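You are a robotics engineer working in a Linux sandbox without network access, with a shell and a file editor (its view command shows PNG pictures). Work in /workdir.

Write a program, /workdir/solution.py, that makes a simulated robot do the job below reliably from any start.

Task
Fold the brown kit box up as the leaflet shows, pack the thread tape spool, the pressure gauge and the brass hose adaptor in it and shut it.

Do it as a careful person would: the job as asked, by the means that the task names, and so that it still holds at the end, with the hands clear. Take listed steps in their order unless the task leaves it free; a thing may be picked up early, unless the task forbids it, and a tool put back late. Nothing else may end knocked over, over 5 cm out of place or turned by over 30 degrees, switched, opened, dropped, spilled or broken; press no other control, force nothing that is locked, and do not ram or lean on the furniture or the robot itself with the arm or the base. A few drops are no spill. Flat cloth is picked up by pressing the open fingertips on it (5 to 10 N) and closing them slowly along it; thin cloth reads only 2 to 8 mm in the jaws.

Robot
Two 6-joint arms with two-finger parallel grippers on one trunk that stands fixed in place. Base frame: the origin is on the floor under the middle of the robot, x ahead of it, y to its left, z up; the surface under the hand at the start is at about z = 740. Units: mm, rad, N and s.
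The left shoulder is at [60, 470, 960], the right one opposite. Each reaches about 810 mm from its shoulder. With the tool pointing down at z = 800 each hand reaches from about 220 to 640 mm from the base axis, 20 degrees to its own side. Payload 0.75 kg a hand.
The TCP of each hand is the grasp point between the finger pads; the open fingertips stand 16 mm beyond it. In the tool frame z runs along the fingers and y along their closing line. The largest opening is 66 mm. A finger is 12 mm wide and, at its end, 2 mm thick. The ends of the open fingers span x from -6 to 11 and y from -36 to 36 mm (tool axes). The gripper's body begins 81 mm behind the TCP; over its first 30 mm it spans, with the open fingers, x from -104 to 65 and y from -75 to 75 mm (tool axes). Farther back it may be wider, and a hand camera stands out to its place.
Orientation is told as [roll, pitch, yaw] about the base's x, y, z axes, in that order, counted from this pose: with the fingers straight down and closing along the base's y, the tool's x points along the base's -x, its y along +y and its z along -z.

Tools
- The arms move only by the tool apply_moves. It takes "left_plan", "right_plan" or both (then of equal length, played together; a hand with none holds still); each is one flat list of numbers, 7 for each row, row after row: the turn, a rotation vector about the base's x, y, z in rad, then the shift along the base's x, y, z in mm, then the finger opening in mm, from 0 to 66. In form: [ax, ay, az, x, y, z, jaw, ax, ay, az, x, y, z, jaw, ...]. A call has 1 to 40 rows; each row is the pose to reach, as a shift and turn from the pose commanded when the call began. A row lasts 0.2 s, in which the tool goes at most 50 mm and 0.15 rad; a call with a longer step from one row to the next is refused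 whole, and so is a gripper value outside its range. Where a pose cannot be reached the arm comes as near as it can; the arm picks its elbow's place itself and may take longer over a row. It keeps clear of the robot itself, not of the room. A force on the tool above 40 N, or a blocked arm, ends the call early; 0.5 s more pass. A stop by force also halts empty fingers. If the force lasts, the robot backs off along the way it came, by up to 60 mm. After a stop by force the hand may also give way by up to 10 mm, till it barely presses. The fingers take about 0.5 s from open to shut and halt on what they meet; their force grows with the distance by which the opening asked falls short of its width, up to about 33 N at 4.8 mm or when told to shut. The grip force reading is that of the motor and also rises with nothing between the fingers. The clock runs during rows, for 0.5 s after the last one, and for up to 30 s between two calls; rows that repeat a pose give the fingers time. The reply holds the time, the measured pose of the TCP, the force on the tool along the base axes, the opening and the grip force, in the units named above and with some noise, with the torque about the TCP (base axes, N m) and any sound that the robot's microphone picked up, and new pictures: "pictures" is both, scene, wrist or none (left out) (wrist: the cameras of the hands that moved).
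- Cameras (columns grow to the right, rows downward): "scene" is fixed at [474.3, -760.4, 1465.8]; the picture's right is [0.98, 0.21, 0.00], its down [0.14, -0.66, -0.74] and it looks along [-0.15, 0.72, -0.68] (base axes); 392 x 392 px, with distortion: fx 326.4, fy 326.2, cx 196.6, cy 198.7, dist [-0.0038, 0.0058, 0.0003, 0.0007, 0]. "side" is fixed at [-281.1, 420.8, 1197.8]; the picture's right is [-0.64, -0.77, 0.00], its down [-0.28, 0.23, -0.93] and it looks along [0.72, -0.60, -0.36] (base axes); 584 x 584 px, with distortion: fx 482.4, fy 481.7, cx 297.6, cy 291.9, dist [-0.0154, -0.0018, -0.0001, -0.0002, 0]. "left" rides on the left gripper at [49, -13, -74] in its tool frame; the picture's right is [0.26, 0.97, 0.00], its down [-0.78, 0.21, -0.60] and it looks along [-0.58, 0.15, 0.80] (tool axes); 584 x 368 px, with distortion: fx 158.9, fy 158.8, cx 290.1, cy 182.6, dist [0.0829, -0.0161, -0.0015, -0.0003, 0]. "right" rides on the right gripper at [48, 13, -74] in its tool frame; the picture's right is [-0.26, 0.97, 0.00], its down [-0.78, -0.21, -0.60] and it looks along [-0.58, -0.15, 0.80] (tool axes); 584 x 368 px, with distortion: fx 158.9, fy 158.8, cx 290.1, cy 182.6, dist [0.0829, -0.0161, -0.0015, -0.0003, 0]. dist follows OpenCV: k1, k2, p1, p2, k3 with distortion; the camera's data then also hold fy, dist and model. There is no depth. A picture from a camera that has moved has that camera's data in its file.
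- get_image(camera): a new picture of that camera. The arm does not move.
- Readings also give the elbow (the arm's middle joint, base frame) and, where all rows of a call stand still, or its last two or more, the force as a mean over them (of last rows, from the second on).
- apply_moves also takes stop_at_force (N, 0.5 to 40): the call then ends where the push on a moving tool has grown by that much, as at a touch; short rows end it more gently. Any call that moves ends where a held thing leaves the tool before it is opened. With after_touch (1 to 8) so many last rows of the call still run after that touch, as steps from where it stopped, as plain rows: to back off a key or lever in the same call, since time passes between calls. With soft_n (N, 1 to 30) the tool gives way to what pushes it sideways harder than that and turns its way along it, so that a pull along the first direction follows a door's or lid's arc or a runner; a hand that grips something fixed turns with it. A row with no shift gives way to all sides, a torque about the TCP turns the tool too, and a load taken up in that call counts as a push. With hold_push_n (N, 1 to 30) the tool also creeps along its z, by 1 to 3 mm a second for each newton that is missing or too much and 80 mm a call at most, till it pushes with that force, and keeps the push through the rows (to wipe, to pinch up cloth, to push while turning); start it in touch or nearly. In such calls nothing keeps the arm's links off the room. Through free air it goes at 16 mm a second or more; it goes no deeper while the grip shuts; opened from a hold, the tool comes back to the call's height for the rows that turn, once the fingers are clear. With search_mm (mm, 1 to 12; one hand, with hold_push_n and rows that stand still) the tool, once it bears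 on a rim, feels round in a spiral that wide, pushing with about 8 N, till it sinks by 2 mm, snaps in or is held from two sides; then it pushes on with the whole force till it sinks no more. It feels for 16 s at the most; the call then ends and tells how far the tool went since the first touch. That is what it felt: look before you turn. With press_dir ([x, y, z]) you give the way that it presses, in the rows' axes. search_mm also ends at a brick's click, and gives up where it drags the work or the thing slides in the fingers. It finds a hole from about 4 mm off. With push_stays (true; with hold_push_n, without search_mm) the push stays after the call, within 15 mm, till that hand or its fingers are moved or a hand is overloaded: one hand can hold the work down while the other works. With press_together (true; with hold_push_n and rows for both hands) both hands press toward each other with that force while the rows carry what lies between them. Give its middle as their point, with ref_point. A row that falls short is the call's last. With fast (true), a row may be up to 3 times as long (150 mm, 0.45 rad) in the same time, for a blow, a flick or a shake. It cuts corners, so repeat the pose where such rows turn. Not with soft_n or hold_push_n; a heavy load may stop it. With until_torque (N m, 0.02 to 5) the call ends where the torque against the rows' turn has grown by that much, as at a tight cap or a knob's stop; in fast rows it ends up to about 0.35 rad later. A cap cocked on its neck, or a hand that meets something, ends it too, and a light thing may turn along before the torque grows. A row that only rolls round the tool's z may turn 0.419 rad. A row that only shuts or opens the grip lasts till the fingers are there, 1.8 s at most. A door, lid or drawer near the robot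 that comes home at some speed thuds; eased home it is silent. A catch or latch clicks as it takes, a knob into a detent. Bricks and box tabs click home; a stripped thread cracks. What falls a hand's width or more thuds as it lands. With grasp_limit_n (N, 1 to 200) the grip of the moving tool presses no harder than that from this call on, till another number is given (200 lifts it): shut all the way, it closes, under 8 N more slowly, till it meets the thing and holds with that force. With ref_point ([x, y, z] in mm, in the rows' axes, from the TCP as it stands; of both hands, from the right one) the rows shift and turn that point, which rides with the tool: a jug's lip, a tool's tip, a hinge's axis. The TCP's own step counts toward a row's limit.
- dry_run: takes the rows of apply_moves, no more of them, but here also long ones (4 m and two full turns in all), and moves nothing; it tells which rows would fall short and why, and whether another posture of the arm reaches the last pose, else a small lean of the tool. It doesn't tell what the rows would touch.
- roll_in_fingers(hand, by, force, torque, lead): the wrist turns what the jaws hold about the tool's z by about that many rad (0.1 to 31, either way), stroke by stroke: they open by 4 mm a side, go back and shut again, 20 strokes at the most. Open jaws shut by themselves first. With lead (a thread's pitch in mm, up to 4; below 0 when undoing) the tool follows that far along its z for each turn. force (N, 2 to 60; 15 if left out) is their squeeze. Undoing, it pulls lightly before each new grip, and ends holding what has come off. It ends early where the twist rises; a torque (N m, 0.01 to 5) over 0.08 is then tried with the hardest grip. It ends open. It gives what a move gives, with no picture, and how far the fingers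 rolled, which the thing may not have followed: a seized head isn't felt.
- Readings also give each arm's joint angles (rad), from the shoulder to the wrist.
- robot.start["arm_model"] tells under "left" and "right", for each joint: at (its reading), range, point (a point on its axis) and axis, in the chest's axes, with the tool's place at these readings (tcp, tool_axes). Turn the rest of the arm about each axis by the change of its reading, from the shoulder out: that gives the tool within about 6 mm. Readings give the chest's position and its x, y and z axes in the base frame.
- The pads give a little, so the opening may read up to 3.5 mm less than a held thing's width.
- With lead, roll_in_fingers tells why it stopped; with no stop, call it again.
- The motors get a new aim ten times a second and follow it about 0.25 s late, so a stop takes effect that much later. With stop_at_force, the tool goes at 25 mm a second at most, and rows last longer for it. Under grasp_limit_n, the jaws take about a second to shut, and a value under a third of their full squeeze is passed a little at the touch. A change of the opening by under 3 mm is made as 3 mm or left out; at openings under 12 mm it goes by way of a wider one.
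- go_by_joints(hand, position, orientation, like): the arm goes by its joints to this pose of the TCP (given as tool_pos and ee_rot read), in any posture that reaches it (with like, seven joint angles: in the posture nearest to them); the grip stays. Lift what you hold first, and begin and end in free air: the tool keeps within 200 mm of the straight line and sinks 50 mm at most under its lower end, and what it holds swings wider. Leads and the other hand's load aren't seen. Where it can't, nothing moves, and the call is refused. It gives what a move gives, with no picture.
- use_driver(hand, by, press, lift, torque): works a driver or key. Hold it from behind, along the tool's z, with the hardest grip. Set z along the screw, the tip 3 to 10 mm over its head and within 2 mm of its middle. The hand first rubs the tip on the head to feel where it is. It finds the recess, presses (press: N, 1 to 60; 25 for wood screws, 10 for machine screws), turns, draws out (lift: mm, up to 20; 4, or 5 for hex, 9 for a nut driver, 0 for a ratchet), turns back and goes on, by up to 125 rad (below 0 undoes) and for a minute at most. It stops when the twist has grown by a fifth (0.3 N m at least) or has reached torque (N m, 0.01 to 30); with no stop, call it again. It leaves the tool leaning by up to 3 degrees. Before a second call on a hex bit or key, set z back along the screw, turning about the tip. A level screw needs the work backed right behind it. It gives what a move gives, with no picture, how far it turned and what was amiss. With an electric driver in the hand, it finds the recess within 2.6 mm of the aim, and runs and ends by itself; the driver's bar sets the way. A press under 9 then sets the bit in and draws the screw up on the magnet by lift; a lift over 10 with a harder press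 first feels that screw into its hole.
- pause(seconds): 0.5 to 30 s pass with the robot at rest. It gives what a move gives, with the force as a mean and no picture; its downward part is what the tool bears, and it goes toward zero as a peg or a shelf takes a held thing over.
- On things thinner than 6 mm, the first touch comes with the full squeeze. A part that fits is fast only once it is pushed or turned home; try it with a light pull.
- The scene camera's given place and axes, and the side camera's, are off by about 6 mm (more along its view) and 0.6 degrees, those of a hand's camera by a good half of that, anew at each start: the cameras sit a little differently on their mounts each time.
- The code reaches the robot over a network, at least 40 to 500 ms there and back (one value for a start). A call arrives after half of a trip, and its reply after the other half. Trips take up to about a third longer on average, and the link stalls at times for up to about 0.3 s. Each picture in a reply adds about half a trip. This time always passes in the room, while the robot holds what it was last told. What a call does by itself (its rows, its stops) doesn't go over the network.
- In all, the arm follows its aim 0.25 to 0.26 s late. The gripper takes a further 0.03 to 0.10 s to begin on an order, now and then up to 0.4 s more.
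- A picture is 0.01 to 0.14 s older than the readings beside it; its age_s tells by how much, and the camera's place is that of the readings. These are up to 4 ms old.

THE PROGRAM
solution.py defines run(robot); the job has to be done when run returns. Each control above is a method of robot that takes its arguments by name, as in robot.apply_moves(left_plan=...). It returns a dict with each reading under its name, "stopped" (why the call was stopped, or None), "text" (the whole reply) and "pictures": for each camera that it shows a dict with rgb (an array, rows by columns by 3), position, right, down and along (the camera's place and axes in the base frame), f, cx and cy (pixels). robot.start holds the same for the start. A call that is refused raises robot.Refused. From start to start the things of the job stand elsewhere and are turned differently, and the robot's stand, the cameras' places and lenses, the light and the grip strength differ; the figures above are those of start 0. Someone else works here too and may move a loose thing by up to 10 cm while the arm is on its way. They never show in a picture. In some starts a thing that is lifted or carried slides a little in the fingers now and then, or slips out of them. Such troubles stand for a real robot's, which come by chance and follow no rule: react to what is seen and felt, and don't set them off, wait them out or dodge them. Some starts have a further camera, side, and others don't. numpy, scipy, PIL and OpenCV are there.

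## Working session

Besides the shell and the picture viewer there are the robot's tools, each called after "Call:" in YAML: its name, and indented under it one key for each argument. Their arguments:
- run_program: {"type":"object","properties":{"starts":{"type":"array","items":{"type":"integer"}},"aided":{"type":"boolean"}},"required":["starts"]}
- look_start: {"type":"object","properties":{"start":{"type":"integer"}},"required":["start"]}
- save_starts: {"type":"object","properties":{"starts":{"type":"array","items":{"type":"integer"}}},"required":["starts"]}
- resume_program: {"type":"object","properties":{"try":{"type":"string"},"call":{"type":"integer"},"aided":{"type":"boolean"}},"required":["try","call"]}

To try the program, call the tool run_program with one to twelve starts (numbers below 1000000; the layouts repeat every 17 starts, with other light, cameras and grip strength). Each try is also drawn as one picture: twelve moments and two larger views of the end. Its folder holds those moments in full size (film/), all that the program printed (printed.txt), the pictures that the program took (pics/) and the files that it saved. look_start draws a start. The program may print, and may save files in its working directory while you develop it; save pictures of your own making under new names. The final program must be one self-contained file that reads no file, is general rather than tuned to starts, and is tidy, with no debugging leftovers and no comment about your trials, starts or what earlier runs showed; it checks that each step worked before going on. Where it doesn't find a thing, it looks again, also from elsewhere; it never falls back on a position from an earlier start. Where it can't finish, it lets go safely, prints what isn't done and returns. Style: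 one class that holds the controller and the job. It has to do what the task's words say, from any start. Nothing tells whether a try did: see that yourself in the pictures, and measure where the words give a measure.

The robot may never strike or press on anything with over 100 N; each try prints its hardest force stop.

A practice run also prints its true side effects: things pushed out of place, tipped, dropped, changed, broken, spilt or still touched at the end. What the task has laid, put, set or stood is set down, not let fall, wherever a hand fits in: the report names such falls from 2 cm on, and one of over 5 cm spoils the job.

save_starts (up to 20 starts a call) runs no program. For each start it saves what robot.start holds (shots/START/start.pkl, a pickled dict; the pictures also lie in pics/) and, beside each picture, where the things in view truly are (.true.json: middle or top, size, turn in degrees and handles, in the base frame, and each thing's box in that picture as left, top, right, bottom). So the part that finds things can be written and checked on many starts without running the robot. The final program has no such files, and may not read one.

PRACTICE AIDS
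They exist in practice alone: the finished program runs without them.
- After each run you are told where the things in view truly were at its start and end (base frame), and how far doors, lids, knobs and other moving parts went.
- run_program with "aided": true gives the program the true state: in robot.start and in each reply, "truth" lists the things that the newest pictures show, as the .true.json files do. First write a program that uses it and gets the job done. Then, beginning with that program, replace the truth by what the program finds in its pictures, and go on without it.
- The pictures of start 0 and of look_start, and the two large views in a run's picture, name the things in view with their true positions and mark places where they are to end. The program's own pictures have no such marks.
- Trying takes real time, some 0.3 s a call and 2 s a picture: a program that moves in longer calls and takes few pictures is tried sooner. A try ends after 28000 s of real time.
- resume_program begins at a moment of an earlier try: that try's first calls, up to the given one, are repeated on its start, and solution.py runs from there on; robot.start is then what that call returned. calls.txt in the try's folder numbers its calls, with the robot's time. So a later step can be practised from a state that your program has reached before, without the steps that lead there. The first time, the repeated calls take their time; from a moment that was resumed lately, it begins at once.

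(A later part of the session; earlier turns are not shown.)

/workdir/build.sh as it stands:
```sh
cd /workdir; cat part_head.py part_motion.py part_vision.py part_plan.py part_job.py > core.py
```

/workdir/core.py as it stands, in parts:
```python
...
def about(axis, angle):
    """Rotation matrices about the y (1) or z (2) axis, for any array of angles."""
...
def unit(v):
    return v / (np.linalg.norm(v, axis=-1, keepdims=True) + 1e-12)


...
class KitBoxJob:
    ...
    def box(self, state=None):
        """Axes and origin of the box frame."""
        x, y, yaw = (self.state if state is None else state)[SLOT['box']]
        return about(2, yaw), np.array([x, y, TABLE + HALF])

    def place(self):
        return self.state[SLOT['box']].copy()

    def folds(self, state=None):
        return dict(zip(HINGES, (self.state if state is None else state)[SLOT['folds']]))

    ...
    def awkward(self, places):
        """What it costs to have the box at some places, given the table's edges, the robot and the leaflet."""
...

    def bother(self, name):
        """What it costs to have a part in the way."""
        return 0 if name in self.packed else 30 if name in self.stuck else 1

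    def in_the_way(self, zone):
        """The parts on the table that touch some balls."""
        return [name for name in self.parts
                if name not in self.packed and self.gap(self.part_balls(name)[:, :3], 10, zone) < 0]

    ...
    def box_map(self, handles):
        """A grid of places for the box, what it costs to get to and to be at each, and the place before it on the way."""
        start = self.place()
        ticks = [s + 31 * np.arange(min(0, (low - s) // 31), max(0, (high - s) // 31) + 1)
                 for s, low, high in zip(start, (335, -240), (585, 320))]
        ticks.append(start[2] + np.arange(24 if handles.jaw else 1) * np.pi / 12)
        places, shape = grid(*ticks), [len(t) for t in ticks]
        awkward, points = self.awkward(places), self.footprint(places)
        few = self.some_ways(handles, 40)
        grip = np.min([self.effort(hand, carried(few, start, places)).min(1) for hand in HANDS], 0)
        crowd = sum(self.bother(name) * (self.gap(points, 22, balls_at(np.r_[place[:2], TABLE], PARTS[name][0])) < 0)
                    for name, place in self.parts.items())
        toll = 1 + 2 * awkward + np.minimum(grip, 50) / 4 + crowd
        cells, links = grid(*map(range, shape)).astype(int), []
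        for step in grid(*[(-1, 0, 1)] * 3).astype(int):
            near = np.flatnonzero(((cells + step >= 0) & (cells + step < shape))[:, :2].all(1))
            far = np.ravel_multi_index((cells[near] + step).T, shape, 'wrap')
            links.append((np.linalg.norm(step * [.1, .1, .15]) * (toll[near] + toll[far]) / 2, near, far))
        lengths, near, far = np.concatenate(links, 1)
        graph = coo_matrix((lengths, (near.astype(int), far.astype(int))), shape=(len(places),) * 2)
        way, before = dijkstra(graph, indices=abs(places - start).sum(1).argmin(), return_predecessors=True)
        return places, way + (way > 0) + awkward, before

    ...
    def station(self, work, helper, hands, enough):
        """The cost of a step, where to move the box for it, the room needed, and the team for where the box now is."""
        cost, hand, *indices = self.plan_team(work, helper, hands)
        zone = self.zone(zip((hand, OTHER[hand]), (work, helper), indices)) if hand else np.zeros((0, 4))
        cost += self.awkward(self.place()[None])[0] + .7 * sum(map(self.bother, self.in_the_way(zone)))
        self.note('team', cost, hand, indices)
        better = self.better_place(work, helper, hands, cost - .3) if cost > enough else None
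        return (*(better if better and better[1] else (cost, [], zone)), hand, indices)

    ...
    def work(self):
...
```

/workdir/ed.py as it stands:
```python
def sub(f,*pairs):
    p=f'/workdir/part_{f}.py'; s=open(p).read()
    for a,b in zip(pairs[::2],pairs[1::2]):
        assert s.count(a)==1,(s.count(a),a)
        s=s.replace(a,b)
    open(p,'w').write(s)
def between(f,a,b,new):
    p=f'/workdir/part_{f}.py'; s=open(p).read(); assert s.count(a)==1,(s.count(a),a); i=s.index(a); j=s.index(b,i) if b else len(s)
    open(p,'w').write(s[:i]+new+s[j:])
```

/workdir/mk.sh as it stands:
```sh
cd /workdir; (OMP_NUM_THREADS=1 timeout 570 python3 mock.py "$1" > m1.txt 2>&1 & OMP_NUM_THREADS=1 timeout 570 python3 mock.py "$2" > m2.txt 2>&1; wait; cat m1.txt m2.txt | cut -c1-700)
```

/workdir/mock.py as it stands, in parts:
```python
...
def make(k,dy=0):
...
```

```bash
cd /workdir && cat > t22.py <<'E'
from mock import *
import pickle
class M2(Mock):
    def carry_path(s,name,hand,axes,tip):
        p=super().carry_path(name,hand,axes,tip)
        if 'raise the lid' in s.done:
            B,t=s.box(); print(name,np.array([(x[1]-t)@B for x in p])[::3].round().tolist()); print(s.folds())
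        return p
import mock; mock.Mock=M2
d=make(7); d.work()
E
timeout 500 python3 t22.py | cut -c1-600
```

```text
adaptor [[119.0, 206.0, 105.0], [106.0, 190.0, 112.0], [93.0, 173.0, 112.0], [80.0, 157.0, 112.0], [68.0, 140.0, 112.0], [56.0, 122.0, 106.0], [45.0, 105.0, 94.0], [34.0, 87.0, 75.0], [25.0, 68.0, 71.0], [17.0, 49.0, 71.0], [8.0, 30.0, 71.0]]
{'front': np.float64(89.0), 'top': np.float64(80.0), 'inner': np.float64(99.0), 'back': np.float64(22.0), 'lid': np.float64(1.0), 'flap': np.float64(57.0), 'side+': np.float64(93.0), 'front ear+': np.float64(87.0), 'back ear+': np.float64(87.0), 'wing+': np.float64(96.0), 'side-': np.float64(93.0), 'front ear-': np.float64(87.0), 'back ear-': np.float64(87.0), 'wing-': np.float64(96.0)}
spool [[-1.0, 315.0, 95.0], [-6.0, 283.0, 127.0], [-10.0, 251.0, 127.0], [-15.0, 220.0, 127.0], [-19.0, 188.0, 127.0], [-24.0, 156.0, 112.0], [-28.0, 125.0, 101.0], [-32.0, 93.0, 71.0], [-34.0, 61.0, 71.0], [-36.0, 29.0, 71.0], [-38.0, -3.0, 71.0]]
{'front': np.float64(89.0), 'top': np.float64(80.0), 'inner': np.float64(99.0), 'back': np.float64(22.0), 'lid': np.float64(1.0), 'flap': np.float64(57.0), 'side+': np.float64(93.0), 'front ear+': np.float64(87.0), 'back ear+': np.float64(87.0), 'wing+': np.float64(96.0), 'side-': np.float64(93.0), 'front ear-': np.float64(87.0), 'back ear-': np.float64(87.0), 'wing-': np.float64(96.0)}
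gauge [[-14.0, 403.0, 49.0], [-55.0, 363.0, 49.0], [-96.0, 323.0, 49.0], [-138.0, 283.0, 49.0], [-157.0, 235.0, 49.0], [-151.0, 178.0, 49.0], [-144.0, 121.0, 49.0], [-101.0, 86.0, 69.0], [-53.0, 54.0, 69.0], [-6.0, 22.0, 60.0], [42.0, -10.0, 70.0]]
{'front': np.float64(89.0), 'top': np.float64(80.0), 'inner': np.float64(99.0), 'back': np.float64(22.0), 'lid': np.float64(1.0), 'flap': np.float64(57.0), 'side+': np.float64(93.0), 'front ear+': np.float64(87.0), 'back ear+': np.float64(87.0), 'wing+': np.float64(96.0), 'side-': np.float64(93.0), 'front ear-': np.float64(87.0), 'back ear-': np.float64(87.0), 'wing-': np.float64(96.0)}
```

```bash
cd /workdir && sed 's/^        self.note(.carry., cost.argmin.*/&\n        if "raise the lid" in self.done: print(np.c_[self.effort(hand, ways), (np.maximum(32 - room, 0) ** 2).mean(1) \/ 6, tips[..., 2].max(1) - TABLE, self.inside_table(tips).min(1),cost][[0,9,10,11,12,13,14,15,16,43,44,45,46,47,48,49,50]].T.round(1))/' core.py > /tmp/core.py && cp core.py /tmp/core_ok.py && cp /tmp/core.py core.py && timeout 500 python3 t22.py | grep -v front| cut -c1-200; cp /tmp/core_ok.py core.py
```

```text
[[  0.1   inf   inf   inf   inf   0.    0.    0.2   0.5   inf   inf   inf   inf   0.    0.    0.    0. ]
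 [  0.   29.4  85.9  71.8  88.9 222.5 318.2 321.7 279.5  50.4  23.6  78.3  58.9 170.4 202.  208.8 204.3]
 [113.  127.9 127.9 127.9 127.9 113.   70.7  70.7  97.9 127.9 127.9 127.9 127.9 113.   72.   72.   97.9]
 [161.5 161.5 161.5 161.5 161.5 110.  109.6 110.3 110.9 161.5 161.5 161.5 161.5 110.  109.6 110.3 110.9]
 [ 10.6 143.2 199.9 186.1 203.7 233.9 326.  330.1 291.4 164.  137.5 192.5 173.5 181.7 209.9 217.1 215.4]]
adaptor [[119.0, 206.0, 105.0], [106.0, 190.0, 112.0], [93.0, 173.0, 112.0], [80.0, 157.0, 112.0], [68.0, 140.0, 112.0], [56.0, 122.0, 106.0], [45.0, 105.0, 94.0], [34.0, 87.0, 75.0], [25.0, 68.0, 71.
[[  0.    inf   inf   inf   inf   0.    0.    0.2   0.5   inf   inf   inf   inf   0.    0.    0.    0. ]
 [  0.   26.7  65.9  43.1  30.8 138.1 184.5 248.6 254.1  49.9  60.2  50.7  15.5 118.2 153.8 165.  170.6]
 [127.9 127.9 127.9  70.7  70.7 127.9 127.9  70.7  70.7 127.9 127.9  72.   72.  127.9 127.9  72.   72. ]
 [289.  271.5 251.7 239.1 223.4 110.4 109.4 110.6 110.4 271.5 251.7 239.1 223.4 110.4 109.4 110.6 110.4]
 [ 12.5 140.  179.4 151.6 139.7 151.9 198.5 257.9 264.  163.  173.5 159.3 124.4 131.8 167.6 174.  179.9]]
spool [[-1.0, 315.0, 95.0], [-6.0, 283.0, 127.0], [-10.0, 251.0, 127.0], [-15.0, 220.0, 127.0], [-19.0, 188.0, 127.0], [-24.0, 156.0, 112.0], [-28.0, 125.0, 101.0], [-32.0, 93.0, 71.0], [-34.0, 61.0, 
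[[  0.    inf   inf   inf   inf   0.    0.    0.2   0.5   inf   inf   inf   inf   0.    0.    0.    0. ]
 [  0.   66.5   8.1  78.8  83.2 127.5 205.7 263.3 293.8  35.6  51.1   1.9   3.  101.7 165.8 200.5 219.4]
 [127.9 127.9 116.6  71.6  71.6 127.9 116.6  71.6  71.6 127.9 116.6  72.   72.  127.9 116.6  72.   72. ]
 [202.  202.  202.  202.  202.  110.3 109.6 110.  110.6 202.  202.  202.  202.  110.3 109.6 110.  110.6]
 [ 13.2 180.7 121.4 188.1 192.7 141.4 218.7 272.4 303.4 149.6 164.1 111.1 112.3 115.3 178.5 209.4 228.4]]
gauge [[-14.0, 403.0, 49.0], [-55.0, 363.0, 49.0], [-96.0, 323.0, 49.0], [-138.0, 283.0, 49.0], [-157.0, 235.0, 49.0], [-151.0, 178.0, 49.0], [-144.0, 121.0, 49.0], [-101.0, 86.0, 69.0], [-53.0, 54.0,
```

```bash
cd /workdir && cat > e9.py <<'E'
from ed import *
sub('plan','''    def bother(self, name):''','''    def unhandy(self, places):
        """What it costs, once it is time to pack, that the lid lies between the box and the parts."""
        ways = [unit(self.parts[name][:2] - places[:, :2]) for name in self.parts if name not in self.packed]
        behind = sum(np.maximum((way * about(2, places[:, 2])[:, :2, 1]).sum(1), 0) ** 2 for way in ways)
        return 2.5 * behind * (min(self.folds()['wing+'], self.folds()['wing-']) > 80 and not self.packed) + np.zeros(len(places))

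    def bother(self, name):''',
"return places, way + (way > 0) + awkward, before","return places, way + (way > 0) + awkward + self.unhandy(places), before")
sub('job',"        cost += self.awkward(self.place()[None])[0] + .7 * sum(map(self.bother, self.in_the_way(zone)))",
"        here = self.place()[None]\n        cost += (self.awkward(here) + self.unhandy(here))[0] + .7 * sum(map(self.bother, self.in_the_way(zone)))")
E
python3 e9.py && sh build.sh && sh mk.sh "[0,7,4,3]" "[5,15,13,6]" | sed -E 's/^([0-9]+ [0-9]+s sim [0-9]+s).*wing./\1/'
```

```text
0 103s sim 745s:4.5 >l(469,68,39) >l(407,37,9) lid:0.9 >r(407,-56,9) c35/8/72/54 adaptor:0.2 c18/7/72/73 spool:0.2 c18/8/72/87 gauge:0.1 lid:0.6
7 83s sim 683s:2.5 >l(411,25,4) lid:1.0 >l(411,-68,4) c36/8/72/20 adaptor:0.2 c18/7/72/75 spool:0.2 c18/8/72/88 gauge:0.1 lid:0.5
4 71s sim 896s:3.7 >l(414,42,10) lid:3.6 >l(445,135,-65) c40/9/72/37 adaptor:0.2 [sp r 320,41] c1/4/28/37 c34/7/72/57 spool:0.2 [ga r 321,62] c3/5/28/29 c34/8/72/60 gauge:0.1 >l(445,11,-5) lid:0.9
3 73s sim 849s:3.5 [sp l 381,380] c20/9/62/63 >l(383,26,-27) lid:3.0 >r(414,-67,-57) c17/7/71/85 adaptor:0.8 [sp l 300,40] c2/4/28/27 c0/7/72/35 spool:0.2 c34/7/72/97 gauge:0.0 >r(445,-67,-12) lid:0.4
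5 66s sim 738s:8.1 >l(342,41,273) >l(373,10,333) lid:1.1 >l(373,-52,333) c35/8/72/40 adaptor:0.2 c18/8/72/56 spool:0.2 c35/8/72/97 gauge:0.0 lid:1.0
15 58s sim 740s:5.2 >l(489,75,55) >l(396,13,-5) lid:0.8 >l(396,-49,-5) c18/8/72/80 adaptor:0.5 c1/8/72/63 spool:0.2 c18/8/72/92 gauge:0.0 lid:0.4
13 89s sim 841s:4.1 >r(361,5,-35) lid:3.0 >r(423,-57,-65) [ad l 298,59] c6/5/28/44 c34/8/72/29 adaptor:1.6 c18/8/71/78 spool:0.2 c34/7/72/96 gauge:0.1 >r(423,-26,-5) lid:0.4
6 61s sim 804s:2.3 >l(379,69,8) lid:2.0 >r(472,-117,-52) c17/8/71/78 adaptor:2.4 c34/7/72/96 spool:0.2 [ga l 340,-0] c2/4/28/33 c34/7/72/79 gauge:0.0 >r(441,-55,-7) lid:0.4
```

Call:
run_program:
  starts: [20,21,22,24,27,28,29,32]
  aided: true

```text
start 20: the program ran to its end; ended at 49 s after 14 calls; force stops 0; side effects: none; picture: runs/060_start20/film.png
truly, at the start (base frame, mm): brown kit box middle [322.0, 303.0, 741.0], turned 63.0 degrees; thread tape spool middle [540.0, 185.0, 749.0], turned -106.0 degrees; brown kit box inside top [320.0, 304.0, 743.0], turned 63.0 degrees; pressure gauge middle [512.0, -57.0, 750.0], turned 97.0 degrees; brass hose adaptor middle [324.0, -6.0, 751.0], turned -124.0 degrees; brown kit box front wall middle [404.0, 261.0, 741.0], turned to -0.0 degrees (shut 90.0, open 0.0); brown kit box wall top middle [430.0, 248.0, 741.0], turned to -0.0 degrees (shut 90.0, open 0.0); brown kit box right side middle [370.0, 398.0, 741.0], turned to -0.0 degrees (shut 90.0, open 0.0); brown kit box inner wall middle [455.0, 235.0, 741.0], turned to -0.0 degrees (shut 90.0, open 0.0); brown kit box right front ear middle [452.0, 357.0, 741.0], turned to -0.0 degrees (shut 90.0, open 0.0); brown kit box left side middle [273.0, 207.0, 741.0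], turned to -0.0 degrees (shut 90.0, open 0.0); brown kit box left front ear middle [356.0, 166.0, 741.0], turned to -0.0 degrees (shut 90.0, open 0.0); brown kit box back wall middle [239.0, 344.0, 741.0], turned to -0.0 degrees (shut 90.0, open 0.0); brown kit box right back ear middle [288.0, 440.0, 741.0], turned to 0.0 degrees (shut 90.0, open 0.0); brown kit box left back ear middle [191.0, 248.0, 741.0], turned to 0.0 degrees (shut 90.0, open 0.0); brown kit box lid middle [161.0, 383.0, 741.0], turned to -0.0 degrees (shut 90.0, open 0.0)
truly, at the end (base frame, mm): brown kit box middle [322.0, 303.0, 741.0], turned 63.0 degrees; thread tape spool middle [540.0, 185.0, 749.0], turned -106.0 degrees; brown kit box inside top [320.0, 304.0, 743.0], turned 63.0 degrees; pressure gauge middle [512.0, -57.0, 750.0], turned 97.0 degrees; brass hose adaptor middle [324.0, -6.0, 751.0], turned -124.0 degrees; brown kit box right side middle [370.0, 398.0, 741.0], turned to -0.0 degrees (shut 90.0, open 0.0); brown kit box back wall middle [239.0, 344.0, 741.0], turned to -0.0 degrees (shut 90.0, open 0.0); brown kit box right back ear middle [288.0, 440.0, 741.0], turned to 0.0 degrees (shut 90.0, open 0.0); brown kit box front wall middle [404.0, 261.0, 741.0], turned to -0.0 degrees (shut 90.0, open 0.0); brown kit box right front ear middle [452.0, 357.0, 741.0], turned to -0.0 degrees (shut 90.0, open 0.0); brown kit box left side middle [273.0, 207.0, 741.0], turned to -0.0 degrees (shut 90.0, open 0.0); brown kit box wall top middle [430.0, 248.0, 741.0], turned to -0.0 degrees (shut 90.0, open 0.0); brown kit box lid middle [161.0, 383.0, 741.0], turned to -0.0 degrees (shut 90.0, open 0.0); brown kit box left back ear middle [191.0, 248.0, 741.0], turned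 to 0.0 degrees (shut 90.0, open 0.0); brown kit box right lid wing middle [202.0, 470.0, 741.0], turned to 0.0 degrees (shut 90.0, open 0.0); brown kit box inner wall middle [455.0, 235.0, 741.0], turned to -0.0 degrees (shut 90.0, open 0.0)
truly, parts that move: brown kit box front wall turns from 90 (shut) to 0 (open) degrees: -0 at the start, -0 to -0 on the way, -0 at the end; brown kit box wall top turns from 90 (shut) to 0 (open) degrees: -0 at the start, -0 to -0 on the way, -0 at the end; brown kit box right side turns from 90 (shut) to 0 (open) degrees: -0 at the start, -0 to -0 on the way, -0 at the end; brown kit box inner wall turns from 90 (shut) to 0 (open) degrees: -0 at the start, -0 to -0 on the way, -0 at the end; brown kit box right front ear turns from 90 (shut) to 0 (open) degrees: -0 at the start, -0 to -0 on the way, -0 at the end; brown kit box left side turns from 90 (shut) to 0 (open) degrees: -0 at the start, -0 to -0 on the way, -0 at the end; brown kit box left front ear turns from 90 (shut) to 0 (open) degrees: -0 at the start, -0 to -0 on the way, -0 at the end; brown kit box back wall turns from 90 (shut) to 0 (open) degrees: -0 at the start, -0 to -0 on the way, -0 at the end

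start 21: the program ran to its end; ended at 51 s after 14 calls; force stops 0; side effects: none; picture: runs/060_start21/film.png
truly, at the start (base frame, mm): brown kit box middle [445.0, 195.0, 741.0], turned 25.0 degrees; thread tape spool middle [495.0, -53.0, 749.0], turned -102.0 degrees; brown kit box inside top [444.0, 196.0, 743.0], turned 25.0 degrees; pressure gauge middle [605.0, -101.0, 750.0], turned 75.0 degrees; brass hose adaptor middle [407.0, -2.0, 751.0], turned -58.0 degrees; brown kit box left side middle [348.0, 150.0, 741.0], turned to -0.0 degrees (shut 90.0, open 0.0); brown kit box left back ear middle [309.0, 233.0, 741.0], turned to 0.0 degrees (shut 90.0, open 0.0); brown kit box back wall middle [406.0, 278.0, 741.0], turned to -0.0 degrees (shut 90.0, open 0.0); brown kit box left front ear middle [387.0, 66.0, 741.0], turned to -0.0 degrees (shut 90.0, open 0.0); brown kit box front wall middle [484.0, 111.0, 741.0], turned to -0.0 degrees (shut 90.0, open 0.0); brown kit box left lid wing middle [281.0, 319.0, 741.0], turned to 0.0 degrees (shut 90.0, open 0.0); brown kit box wall top middle [496.0, 85.0, 741.0], turned to -0.0 degrees (shut 90.0, open 0.0); brown kit box lid middle [369.0, 357.0, 741.0], turned to -0.0 degrees (shut 90.0, open 0.0); brown kit box right side middle [542.0, 240.0, 741.0], turned to -0.0 degrees (shut 90.0, open 0.0); brown kit box right back ear middle [503.0, 323.0, 741.0], turned to 0.0 degrees (shut 90.0, open 0.0); brown kit box inner wall middle [508.0, 59.0, 741.0], turned to -0.0 degrees (shut 90.0, open 0.0)
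truly, at the end (base frame, mm): brown kit box middle [445.0, 195.0, 741.0], turned 25.0 degrees; thread tape spool middle [495.0, -53.0, 749.0], turned -102.0 degrees; brown kit box inside top [444.0, 196.0, 743.0], turned 25.0 degrees; pressure gauge middle [605.0, -101.0, 750.0], turned 75.0 degrees; brass hose adaptor middle [407.0, -2.0, 751.0], turned -58.0 degrees; brown kit box left lid wing middle [281.0, 319.0, 741.0], turned to 0.0 degrees (shut 90.0, open 0.0); brown kit box lid middle [369.0, 357.0, 741.0], turned to -0.0 degrees (shut 90.0, open 0.0); brown kit box lid flap middle [334.0, 432.0, 741.0], turned to 0.0 degrees (shut 90.0, open 0.0); brown kit box back wall middle [406.0, 278.0, 741.0], turned to -0.0 degrees (shut 90.0, open 0.0); brown kit box left back ear middle [309.0, 233.0, 741.0], turned to 0.0 degrees (shut 90.0, open 0.0); brown kit box right lid wing middle [455.0, 400.0, 741.0], turned to 0.0 degrees (shut 90.0, open 0.0); brown kit box right back ear middle [503.0, 323.0, 741.0], turned to 0.0 degrees (shut 90.0, open 0.0); brown kit box left side middle [348.0, 150.0, 741.0], turned to -0.0 degrees (shut 90.0, open 0.0); leaflet middle [611.0, 444.0, 873.0], turned -46.0 degrees; brown kit box right side middle [542.0, 240.0, 741.0], turned to -0.0 degrees (shut 90.0, open 0.0); brown kit box front wall middle [484.0, 111.0, 741.0], turned to -0.0 degrees (shut 90.0, open 0.0)
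truly, parts that move: brown kit box left side turns from 90 (shut) to 0 (open) degrees: -0 at the start, -0 to -0 on the way, -0 at the end; brown kit box left back ear turns from 90 (shut) to 0 (open) degrees: 0 at the start, 0 to 0 on the way, 0 at the end; brown kit box back wall turns from 90 (shut) to 0 (open) degrees: -0 at the start, -0 to -0 on the way, -0 at the end; brown kit box left front ear turns from 90 (shut) to 0 (open) degrees: -0 at the start, -0 to -0 on the way, -0 at the end; brown kit box front wall turns from 90 (shut) to 0 (open) degrees: -0 at the start, -0 to -0 on the way, -0 at the end; brown kit box left lid wing turns from 90 (shut) to 0 (open) degrees: 0 at the start, 0 to 0 on the way, 0 at the end; brown kit box wall top turns from 90 (shut) to 0 (open) degrees: -0 at the start, -0 to -0 on the way, -0 at the end; brown kit box lid turns from 90 (shut) to 0 (open) degrees: -0 at the start, -0 to -0 on the way, -0 at the end

start 22: the program ran to its end; ended at 53 s after 14 calls; force stops 0; side effects: none; picture: runs/060_start22/film.png
truly, at the start (base frame, mm): brown kit box middle [440.0, 10.0, 741.0], turned 168.0 degrees; thread tape spool middle [435.0, -365.0, 749.0], turned 98.0 degrees; brown kit box inside top [440.0, 9.0, 743.0], turned 168.0 degrees; pressure gauge middle [541.0, -220.0, 750.0], turned -115.0 degrees; brass hose adaptor middle [296.0, -342.0, 751.0], turned 134.0 degrees; brown kit box right back ear middle [316.0, -57.0, 741.0], turned to 0.0 degrees (shut 90.0, open 0.0); brown kit box right side middle [335.0, 33.0, 741.0], turned to -0.0 degrees (shut 90.0, open 0.0); brown kit box right lid wing middle [308.0, -147.0, 741.0], turned to 0.0 degrees (shut 90.0, open 0.0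); brown kit box back wall middle [420.0, -80.0, 741.0], turned to -0.0 degrees (shut 90.0, open 0.0); brown kit box right front ear middle [355.0, 123.0, 741.0], turned to -0.0 degrees (shut 90.0, open 0.0); brown kit box lid middle [402.0, -165.0, 741.0], turned to -0.0 degrees (shut 90.0, open 0.0); brown kit box front wall middle [460.0, 101.0, 741.0], turned to -0.0 degrees (shut 90.0, open 0.0); brown kit box wall top middle [466.0, 129.0, 741.0], turned to -0.0 degrees (shut 90.0, open 0.0); brown kit box lid flap middle [385.0, -245.0, 741.0], turned to 0.0 degrees (shut 90.0, open 0.0); brown kit box left back ear middle [525.0, -102.0, 741.0], turned to 0.0 degrees (shut 90.0, open 0.0); brown kit box inner wall middle [472.0, 157.0, 741.0], turned to -0.0 degrees (shut 90.0, open 0.0)
truly, at the end (base frame, mm): brown kit box middle [440.0, 10.0, 741.0], turned 168.0 degrees; thread tape spool middle [435.0, -365.0, 749.0], turned 98.0 degrees; brown kit box inside top [440.0, 9.0, 743.0], turned 168.0 degrees; pressure gauge middle [541.0, -220.0, 750.0], turned -115.0 degrees; brass hose adaptor middle [296.0, -342.0, 751.0], turned 134.0 degrees; brown kit box lid flap middle [385.0, -245.0, 741.0], turned to 0.0 degrees (shut 90.0, open 0.0); brown kit box right lid wing middle [308.0, -147.0, 741.0], turned to 0.0 degrees (shut 90.0, open 0.0); brown kit box lid middle [402.0, -165.0, 741.0], turned to -0.0 degrees (shut 90.0, open 0.0); brown kit box right front ear middle [355.0, 123.0, 741.0], turned to -0.0 degrees (shut 90.0, open 0.0); brown kit box left lid wing middle [495.0, -188.0, 741.0], turned to -0.0 degrees (shut 90.0, open 0.0); brown kit box inner wall middle [472.0, 157.0, 741.0], turned to -0.0 degrees (shut 90.0, open 0.0); brown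 kit box wall top middle [466.0, 129.0, 741.0], turned to -0.0 degrees (shut 90.0, open 0.0); brown kit box front wall middle [460.0, 101.0, 741.0], turned to -0.0 degrees (shut 90.0, open 0.0); brown kit box back wall middle [420.0, -80.0, 741.0], turned to -0.0 degrees (shut 90.0, open 0.0); brown kit box right back ear middle [316.0, -57.0, 741.0], turned to 0.0 degrees (shut 90.0, open 0.0); brown kit box right side middle [335.0, 33.0, 741.0], turned to -0.0 degrees (shut 90.0, open 0.0)
truly, parts that move: brown kit box right back ear turns from 90 (shut) to 0 (open) degrees: 0 at the start, 0 to 0 on the way, 0 at the end; brown kit box right side turns from 90 (shut) to 0 (open) degrees: -0 at the start, -0 to -0 on the way, -0 at the end; brown kit box right lid wing turns from 90 (shut) to 0 (open) degrees: 0 at the start, 0 to 0 on the way, 0 at the end; brown kit box back wall turns from 90 (shut) to 0 (open) degrees: -0 at the start, -0 to -0 on the way, -0 at the end; brown kit box right front ear turns from 90 (shut) to 0 (open) degrees: -0 at the start, -0 to -0 on the way, -0 at the end; brown kit box lid turns from 90 (shut) to 0 (open) degrees: -0 at the start, -0 to -0 on the way, -0 at the end; brown kit box front wall turns from 90 (shut) to 0 (open) degrees: -0 at the start, -0 to -0 on the way, -0 at the end; brown kit box wall top turns from 90 (shut) to 0 (open) degrees: -0 at the start, -0 to -0 on the way, -0 at the end

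start 24: the program ran to its end; ended at 49 s after 14 calls; force stops 0; side effects: none; picture: runs/060_start24/film.png
truly, at the start (base frame, mm): brown kit box middle [473.0, 56.0, 741.0], turned 154.0 degrees; thread tape spool middle [403.0, -351.0, 749.0], turned -36.0 degrees; brown kit box inside top [472.0, 54.0, 743.0], turned 154.0 degrees; pressure gauge middle [422.0, -438.0, 750.0], turned -57.0 degrees; brass hose adaptor middle [276.0, -251.0, 751.0], turned 147.0 degrees; brown kit box right back ear middle [337.0, 20.0, 741.0], turned to 0.0 degrees (shut 90.0, open 0.0); brown kit box right lid wing middle [307.0, -66.0, 741.0], turned to 0.0 degrees (shut 90.0, open 0.0); brown kit box back wall middle [433.0, -27.0, 741.0], turned to -0.0 degrees (shut 90.0, open 0.0); brown kit box right side middle [377.0, 102.0, 741.0], turned to -0.0 degrees (shut 90.0, open 0.0); brown kit box lid middle [395.0, -106.0, 741.0], turned to -0.0 degrees (shut 90.0, open 0.0); brown kit box lid flap middle [359.0, -180.0, 741.0], turned to 0.0 degrees (shut 90.0, open 0.0); brown kit box left back ear middle [529.0, -74.0, 741.0], turned to 0.0 degrees (shut 90.0, open 0.0); brown kit box right front ear middle [417.0, 186.0, 741.0], turned to -0.0 degrees (shut 90.0, open 0.0); brown kit box left lid wing middle [480.0, -150.0, 741.0], turned to 0.0 degrees (shut 90.0, open 0.0); brown kit box front wall middle [513.0, 139.0, 741.0], turned to -0.0 degrees (shut 90.0, open 0.0); brown kit box left side middle [569.0, 9.0, 741.0], turned to -0.0 degrees (shut 90.0, open 0.0)
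truly, at the end (base frame, mm): brown kit box middle [473.0, 56.0, 741.0], turned 154.0 degrees; thread tape spool middle [403.0, -351.0, 749.0], turned -36.0 degrees; brown kit box inside top [472.0, 54.0, 743.0], turned 154.0 degrees; pressure gauge middle [422.0, -438.0, 750.0], turned -57.0 degrees; brass hose adaptor middle [276.0, -251.0, 751.0], turned 147.0 degrees; brown kit box lid flap middle [359.0, -180.0, 741.0], turned to 0.0 degrees (shut 90.0, open 0.0); brown kit box right front ear middle [417.0, 186.0, 741.0], turned to -0.0 degrees (shut 90.0, open 0.0); brown kit box right side middle [377.0, 102.0, 741.0], turned to -0.0 degrees (shut 90.0, open 0.0); brown kit box lid middle [395.0, -106.0, 741.0], turned to -0.0 degrees (shut 90.0, open 0.0); brown kit box left lid wing middle [480.0, -150.0, 741.0], turned to 0.0 degrees (shut 90.0, open 0.0); brown kit box inner wall middle [538.0, 190.0, 741.0], turned to -0.0 degrees (shut 90.0, open 0.0); brown kit box wall top middle [526.0, 165.0, 741.0], turned to -0.0 degrees (shut 90.0, open 0.0); brown kit box front wall middle [513.0, 139.0, 741.0], turned to -0.0 degrees (shut 90.0, open 0.0); brown kit box right lid wing middle [307.0, -66.0, 741.0], turned to 0.0 degrees (shut 90.0, open 0.0); brown kit box right back ear middle [337.0, 20.0, 741.0], turned to 0.0 degrees (shut 90.0, open 0.0); brown kit box back wall middle [433.0, -27.0, 741.0], turned to -0.0 degrees (shut 90.0, open 0.0)
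truly, parts that move: brown kit box right back ear turns from 90 (shut) to 0 (open) degrees: 0 at the start, 0 to 0 on the way, 0 at the end; brown kit box right lid wing turns from 90 (shut) to 0 (open) degrees: 0 at the start, 0 to 0 on the way, 0 at the end; brown kit box back wall turns from 90 (shut) to 0 (open) degrees: -0 at the start, -0 to -0 on the way, -0 at the end; brown kit box right side turns from 90 (shut) to 0 (open) degrees: -0 at the start, -0 to -0 on the way, -0 at the end; brown kit box lid turns from 90 (shut) to 0 (open) degrees: -0 at the start, -0 to -0 on the way, -0 at the end; brown kit box lid flap turns from 90 (shut) to 0 (open) degrees: 0 at the start, 0 to 0 on the way, 0 at the end; brown kit box left back ear turns from 90 (shut) to 0 (open) degrees: 0 at the start, 0 to 0 on the way, 0 at the end; brown kit box right front ear turns from 90 (shut) to 0 (open) degrees: -0 at the start, -0 to -0 on the way, -0 at the end

start 27: the program ran to its end; ended at 48 s after 14 calls; force stops 0; side effects: none; picture: runs/060_start27/film.png
truly, at the start (base frame, mm): brown kit box middle [372.0, 196.0, 741.0], turned 26.0 degrees; thread tape spool middle [608.0, 70.0, 749.0], turned 41.0 degrees; brown kit box inside top [371.0, 198.0, 743.0], turned 26.0 degrees; pressure gauge middle [392.0, -10.0, 750.0], turned 151.0 degrees; brass hose adaptor middle [536.0, -27.0, 751.0], turned -169.0 degrees; brown kit box back wall middle [332.0, 279.0, 741.0], turned to -0.0 degrees (shut 90.0, open 0.0); brown kit box left side middle [275.0, 150.0, 741.0], turned to -0.0 degrees (shut 90.0, open 0.0); brown kit box left front ear middle [316.0, 66.0, 741.0], turned to -0.0 degrees (shut 90.0, open 0.0); brown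 kit box right side middle [469.0, 243.0, 741.0], turned to -0.0 degrees (shut 90.0, open 0.0); brown kit box front wall middle [412.0, 113.0, 741.0], turned to -0.0 degrees (shut 90.0, open 0.0); brown kit box left back ear middle [236.0, 233.0, 741.0], turned to 0.0 degrees (shut 90.0, open 0.0); brown kit box right back ear middle [429.0, 325.0, 741.0], turned to 0.0 degrees (shut 90.0, open 0.0); brown kit box inner wall middle [437.0, 61.0, 741.0], turned to -0.0 degrees (shut 90.0, open 0.0); brown kit box wall top middle [424.0, 87.0, 741.0], turned to -0.0 degrees (shut 90.0, open 0.0); brown kit box lid middle [294.0, 358.0, 741.0], turned to -0.0 degrees (shut 90.0, open 0.0); brown kit box right front ear middle [508.0, 159.0, 741.0], turned to -0.0 degrees (shut 90.0, open 0.0)
truly, at the end (base frame, mm): brown kit box middle [372.0, 196.0, 741.0], turned 26.0 degrees; thread tape spool middle [608.0, 70.0, 749.0], turned 41.0 degrees; brown kit box inside top [371.0, 198.0, 743.0], turned 26.0 degrees; pressure gauge middle [392.0, -10.0, 750.0], turned 151.0 degrees; brass hose adaptor middle [536.0, -27.0, 751.0], turned -169.0 degrees; brown kit box lid middle [294.0, 358.0, 741.0], turned to -0.0 degrees (shut 90.0, open 0.0); brown kit box back wall middle [332.0, 279.0, 741.0], turned to -0.0 degrees (shut 90.0, open 0.0); brown kit box right lid wing middle [380.0, 402.0, 741.0], turned to 0.0 degrees (shut 90.0, open 0.0); brown kit box lid flap middle [259.0, 432.0, 741.0], turned to 0.0 degrees (shut 90.0, open 0.0); brown kit box right back ear middle [429.0, 325.0, 741.0], turned to 0.0 degrees (shut 90.0, open 0.0); brown kit box left lid wing middle [207.0, 319.0, 741.0], turned to 0.0 degrees (shut 90.0, open 0.0); brown kit box left back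 ear middle [236.0, 233.0, 741.0], turned to 0.0 degrees (shut 90.0, open 0.0); brown kit box right side middle [469.0, 243.0, 741.0], turned to -0.0 degrees (shut 90.0, open 0.0); brown kit box left side middle [275.0, 150.0, 741.0], turned to -0.0 degrees (shut 90.0, open 0.0); leaflet middle [598.0, 411.0, 873.0], turned -58.0 degrees; brown kit box front wall middle [412.0, 113.0, 741.0], turned to -0.0 degrees (shut 90.0, open 0.0)
truly, parts that move: brown kit box back wall turns from 90 (shut) to 0 (open) degrees: -0 at the start, -0 to -0 on the way, -0 at the end; brown kit box left side turns from 90 (shut) to 0 (open) degrees: -0 at the start, -0 to -0 on the way, -0 at the end; brown kit box left front ear turns from 90 (shut) to 0 (open) degrees: -0 at the start, -0 to -0 on the way, -0 at the end; brown kit box right side turns from 90 (shut) to 0 (open) degrees: -0 at the start, -0 to -0 on the way, -0 at the end; brown kit box front wall turns from 90 (shut) to 0 (open) degrees: -0 at the start, -0 to -0 on the way, -0 at the end; brown kit box left back ear turns from 90 (shut) to 0 (open) degrees: 0 at the start, 0 to 0 on the way, 0 at the end; brown kit box right back ear turns from 90 (shut) to 0 (open) degrees: 0 at the start, 0 to 0 on the way, 0 at the end; brown kit box inner wall turns from 90 (shut) to 0 (open) degrees: -0 at the start, -0 to -0 on the way, -0 at the end

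start 28: the program ran to its end; ended at 43 s after 14 calls; force stops 0; side effects: none; picture: runs/060_start28/film.png
truly, at the start (base frame, mm): brown kit box middle [394.0, 116.0, 741.0], turned 95.0 degrees; thread tape spool middle [644.0, 130.0, 749.0], turned -143.0 degrees; brown kit box inside top [392.0, 115.0, 743.0], turned 95.0 degrees; pressure gauge middle [606.0, -85.0, 750.0], turned -92.0 degrees; brass hose adaptor middle [435.0, -68.0, 751.0], turned -165.0 degrees; brown kit box back wall middle [302.0, 108.0, 741.0], turned to -0.0 degrees (shut 90.0, open 0.0); brown kit box right back ear middle [294.0, 215.0, 741.0], turned to 0.0 degrees (shut 90.0, open 0.0); brown kit box left back ear middle [311.0, 2.0, 741.0], turned to 0.0 degrees (shut 90.0, open 0.0); brown kit box right side middle [385.0, 222.0, 741.0], turned to -0.0 degrees (shut 90.0, open 0.0); brown kit box left side middle [402.0, 9.0, 741.0], turned to -0.0 degrees (shut 90.0, open 0.0); brown kit box lid middle [215.0, 101.0, 741.0], turned to -0.0 degrees (shut 90.0, open 0.0); brown kit box right lid wing middle [204.0, 197.0, 741.0], turned to 0.0 degrees (shut 90.0, open 0.0); brown kit box left lid wing middle [220.0, 5.0, 741.0], turned to 0.0 degrees (shut 90.0, open 0.0); brown kit box front wall middle [486.0, 123.0, 741.0], turned to -0.0 degrees (shut 90.0, open 0.0); brown kit box right front ear middle [477.0, 230.0, 741.0], turned to -0.0 degrees (shut 90.0, open 0.0); brown kit box left front ear middle [494.0, 16.0, 741.0], turned to -0.0 degrees (shut 90.0, open 0.0)
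truly, at the end (base frame, mm): brown kit box middle [394.0, 116.0, 741.0], turned 95.0 degrees; thread tape spool middle [644.0, 130.0, 749.0], turned -143.0 degrees; brown kit box inside top [392.0, 115.0, 743.0], turned 95.0 degrees; pressure gauge middle [606.0, -85.0, 750.0], turned -92.0 degrees; brass hose adaptor middle [435.0, -68.0, 751.0], turned -165.0 degrees; brown kit box right back ear middle [294.0, 215.0, 741.0], turned to 0.0 degrees (shut 90.0, open 0.0); brown kit box right side middle [385.0, 222.0, 741.0], turned to -0.0 degrees (shut 90.0, open 0.0); brown kit box right lid wing middle [204.0, 197.0, 741.0], turned to 0.0 degrees (shut 90.0, open 0.0); brown kit box right front ear middle [477.0, 230.0, 741.0], turned to -0.0 degrees (shut 90.0, open 0.0); leaflet middle [580.0, 425.0, 873.0], turned -46.0 degrees; brown kit box back wall middle [302.0, 108.0, 741.0], turned to -0.0 degrees (shut 90.0, open 0.0); brown kit box lid middle [215.0, 101.0, 741.0], turned to -0.0 degrees (shut 90.0, open 0.0); brown kit box front wall middle [486.0, 123.0, 741.0], turned to -0.0 degrees (shut 90.0, open 0.0); brown kit box wall top middle [514.0, 125.0, 741.0], turned to -0.0 degrees (shut 90.0, open 0.0); brown kit box lid flap middle [133.0, 95.0, 741.0], turned to 0.0 degrees (shut 90.0, open 0.0); brown kit box inner wall middle [543.0, 127.0, 741.0], turned to -0.0 degrees (shut 90.0, open 0.0)
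truly, parts that move: brown kit box back wall turns from 90 (shut) to 0 (open) degrees: -0 at the start, -0 to -0 on the way, -0 at the end; brown kit box right back ear turns from 90 (shut) to 0 (open) degrees: 0 at the start, 0 to 0 on the way, 0 at the end; brown kit box left back ear turns from 90 (shut) to 0 (open) degrees: 0 at the start, 0 to 0 on the way, 0 at the end; brown kit box right side turns from 90 (shut) to 0 (open) degrees: -0 at the start, -0 to -0 on the way, -0 at the end; brown kit box left side turns from 90 (shut) to 0 (open) degrees: -0 at the start, -0 to -0 on the way, -0 at the end; brown kit box lid turns from 90 (shut) to 0 (open) degrees: -0 at the start, -0 to -0 on the way, -0 at the end; brown kit box right lid wing turns from 90 (shut) to 0 (open) degrees: 0 at the start, 0 to 0 on the way, 0 at the end; brown kit box left lid wing turns from 90 (shut) to 0 (open) degrees: 0 at the start, 0 to 0 on the way, 0 at the end

start 29: the program ran to its end; ended at 47 s after 14 calls; force stops 0; side effects: none; picture: runs/060_start29/film.png
truly, at the start (base frame, mm): brown kit box middle [463.0, 96.0, 741.0], turned -24.0 degrees; thread tape spool middle [490.0, -212.0, 749.0], turned 39.0 degrees; brown kit box inside top [463.0, 97.0, 743.0], turned -24.0 degrees; pressure gauge middle [590.0, -233.0, 750.0], turned -97.0 degrees; brass hose adaptor middle [391.0, -206.0, 751.0], turned 48.0 degrees; brown kit box left front ear middle [327.0, 55.0, 741.0], turned to -0.0 degrees (shut 90.0, open 0.0); brown kit box left side middle [365.0, 139.0, 741.0], turned to -0.0 degrees (shut 90.0, open 0.0); brown kit box front wall middle [425.0, 11.0, 741.0], turned to -0.0 degrees (shut 90.0, open 0.0); brown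 kit box wall top middle [413.0, -15.0, 741.0], turned to -0.0 degrees (shut 90.0, open 0.0); brown kit box inner wall middle [402.0, -41.0, 741.0], turned to -0.0 degrees (shut 90.0, open 0.0); brown kit box left back ear middle [402.0, 223.0, 741.0], turned to 0.0 degrees (shut 90.0, open 0.0); brown kit box back wall middle [500.0, 180.0, 741.0], turned to -0.0 degrees (shut 90.0, open 0.0); brown kit box right front ear middle [523.0, -32.0, 741.0], turned to -0.0 degrees (shut 90.0, open 0.0); brown kit box right side middle [561.0, 52.0, 741.0], turned to -0.0 degrees (shut 90.0, open 0.0); brown kit box left lid wing middle [449.0, 301.0, 741.0], turned to 0.0 degrees (shut 90.0, open 0.0); brown kit box lid middle [535.0, 259.0, 741.0], turned to -0.0 degrees (shut 90.0, open 0.0)
truly, at the end (base frame, mm): brown kit box middle [463.0, 96.0, 741.0], turned -24.0 degrees; thread tape spool middle [490.0, -212.0, 749.0], turned 39.0 degrees; brown kit box inside top [463.0, 97.0, 743.0], turned -24.0 degrees; pressure gauge middle [590.0, -233.0, 750.0], turned -97.0 degrees; brass hose adaptor middle [391.0, -206.0, 751.0], turned 48.0 degrees; brown kit box left lid wing middle [449.0, 301.0, 741.0], turned to 0.0 degrees (shut 90.0, open 0.0); brown kit box left back ear middle [402.0, 223.0, 741.0], turned to 0.0 degrees (shut 90.0, open 0.0); brown kit box left side middle [365.0, 139.0, 741.0], turned to -0.0 degrees (shut 90.0, open 0.0); brown kit box lid middle [535.0, 259.0, 741.0], turned to -0.0 degrees (shut 90.0, open 0.0); brown kit box back wall middle [500.0, 180.0, 741.0], turned to -0.0 degrees (shut 90.0, open 0.0); brown kit box lid flap middle [569.0, 335.0, 741.0], turned to 0.0 degrees (shut 90.0, open 0.0); brown kit box left front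 ear middle [327.0, 55.0, 741.0], turned to -0.0 degrees (shut 90.0, open 0.0); brown kit box inner wall middle [402.0, -41.0, 741.0], turned to -0.0 degrees (shut 90.0, open 0.0); brown kit box right lid wing middle [624.0, 223.0, 741.0], turned to 0.0 degrees (shut 90.0, open 0.0); brown kit box wall top middle [413.0, -15.0, 741.0], turned to -0.0 degrees (shut 90.0, open 0.0); brown kit box right back ear middle [598.0, 136.0, 741.0], turned to 0.0 degrees (shut 90.0, open 0.0)
truly, parts that move: brown kit box left front ear turns from 90 (shut) to 0 (open) degrees: -0 at the start, -0 to -0 on the way, -0 at the end; brown kit box left side turns from 90 (shut) to 0 (open) degrees: -0 at the start, -0 to -0 on the way, -0 at the end; brown kit box front wall turns from 90 (shut) to 0 (open) degrees: -0 at the start, -0 to -0 on the way, -0 at the end; brown kit box wall top turns from 90 (shut) to 0 (open) degrees: -0 at the start, -0 to -0 on the way, -0 at the end; brown kit box inner wall turns from 90 (shut) to 0 (open) degrees: -0 at the start, -0 to -0 on the way, -0 at the end; brown kit box left back ear turns from 90 (shut) to 0 (open) degrees: 0 at the start, 0 to 0 on the way, 0 at the end; brown kit box back wall turns from 90 (shut) to 0 (open) degrees: -0 at the start, -0 to -0 on the way, -0 at the end; brown kit box right front ear turns from 90 (shut) to 0 (open) degrees: -0 at the start, -0 to -0 on the way, -0 at the end

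start 32: the program ran to its end; ended at 51 s after 14 calls; force stops 0; side effects: none; picture: runs/060_start32/film.png
truly, at the start (base frame, mm): brown kit box middle [427.0, -18.0, 741.0], turned 40.0 degrees; thread tape spool middle [587.0, -231.0, 749.0], turned -88.0 degrees; brown kit box inside top [426.0, -17.0, 743.0], turned 40.0 degrees; pressure gauge middle [256.0, -244.0, 750.0], turned 160.0 degrees; brass hose adaptor middle [465.0, -306.0, 751.0], turned 10.0 degrees; brown kit box left lid wing middle [237.0, 61.0, 741.0], turned to 0.0 degrees (shut 90.0, open 0.0); brown kit box left back ear middle [286.0, -16.0, 741.0], turned to 0.0 degrees (shut 90.0, open 0.0); brown kit box back wall middle [368.0, 53.0, 741.0], turned to -0.0 degrees (shut 90.0, open 0.0); brown kit box lid middle [313.0, 120.0, 741.0], turned to -0.0 degrees (shut 90.0, open 0.0); brown kit box left side middle [345.0, -86.0, 741.0], turned to -0.0 degrees (shut 90.0, open 0.0); brown kit box lid flap middle [260.0, 183.0, 741.0], turned to 0.0 degrees (shut 90.0, open 0.0); brown kit box right lid wing middle [385.0, 184.0, 741.0], turned to 0.0 degrees (shut 90.0, open 0.0); brown kit box right back ear middle [451.0, 121.0, 741.0], turned to 0.0 degrees (shut 90.0, open 0.0); brown kit box right side middle [510.0, 51.0, 741.0], turned to -0.0 degrees (shut 90.0, open 0.0); brown kit box left front ear middle [404.0, -157.0, 741.0], turned to -0.0 degrees (shut 90.0, open 0.0); brown kit box front wall middle [486.0, -89.0, 741.0], turned to -0.0 degrees (shut 90.0, open 0.0)
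truly, at the end (base frame, mm): brown kit box middle [427.0, -18.0, 741.0], turned 40.0 degrees; thread tape spool middle [587.0, -231.0, 749.0], turned -88.0 degrees; brown kit box inside top [426.0, -17.0, 743.0], turned 40.0 degrees; pressure gauge middle [256.0, -244.0, 750.0], turned 160.0 degrees; brass hose adaptor middle [465.0, -306.0, 751.0], turned 10.0 degrees; brown kit box lid flap middle [260.0, 183.0, 741.0], turned to 0.0 degrees (shut 90.0, open 0.0); brown kit box right lid wing middle [385.0, 184.0, 741.0], turned to 0.0 degrees (shut 90.0, open 0.0); brown kit box left front ear middle [404.0, -157.0, 741.0], turned to -0.0 degrees (shut 90.0, open 0.0); brown kit box lid middle [313.0, 120.0, 741.0], turned to -0.0 degrees (shut 90.0, open 0.0); brown kit box left side middle [345.0, -86.0, 741.0], turned to -0.0 degrees (shut 90.0, open 0.0); brown kit box right back ear middle [451.0, 121.0, 741.0], turned to 0.0 degrees (shut 90.0, open 0.0); brown kit box inner wall middle [523.0, -133.0, 741.0], turned to -0.0 degrees (shut 90.0, open 0.0); brown kit box wall top middle [505.0, -111.0, 741.0], turned to -0.0 degrees (shut 90.0, open 0.0); brown kit box left lid wing middle [237.0, 61.0, 741.0], turned to 0.0 degrees (shut 90.0, open 0.0); brown kit box back wall middle [368.0, 53.0, 741.0], turned to -0.0 degrees (shut 90.0, open 0.0); brown kit box front wall middle [486.0, -89.0, 741.0], turned to -0.0 degrees (shut 90.0, open 0.0)
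truly, parts that move: brown kit box left lid wing turns from 90 (shut) to 0 (open) degrees: 0 at the start, 0 to 0 on the way, 0 at the end; brown kit box left back ear turns from 90 (shut) to 0 (open) degrees: 0 at the start, 0 to 0 on the way, 0 at the end; brown kit box back wall turns from 90 (shut) to 0 (open) degrees: -0 at the start, -0 to -0 on the way, -0 at the end; brown kit box lid turns from 90 (shut) to 0 (open) degrees: -0 at the start, -0 to -0 on the way, -0 at the end; brown kit box left side turns from 90 (shut) to 0 (open) degrees: -0 at the start, -0 to -0 on the way, -0 at the end; brown kit box lid flap turns from 90 (shut) to 0 (open) degrees: 0 at the start, 0 to 0 on the way, 0 at the end; brown kit box right lid wing turns from 90 (shut) to 0 (open) degrees: 0 at the start, 0 to 0 on the way, 0 at the end; brown kit box right back ear turns from 90 (shut) to 0 (open) degrees: 0 at the start, 0 to 0 on the way, 0 at the end
```

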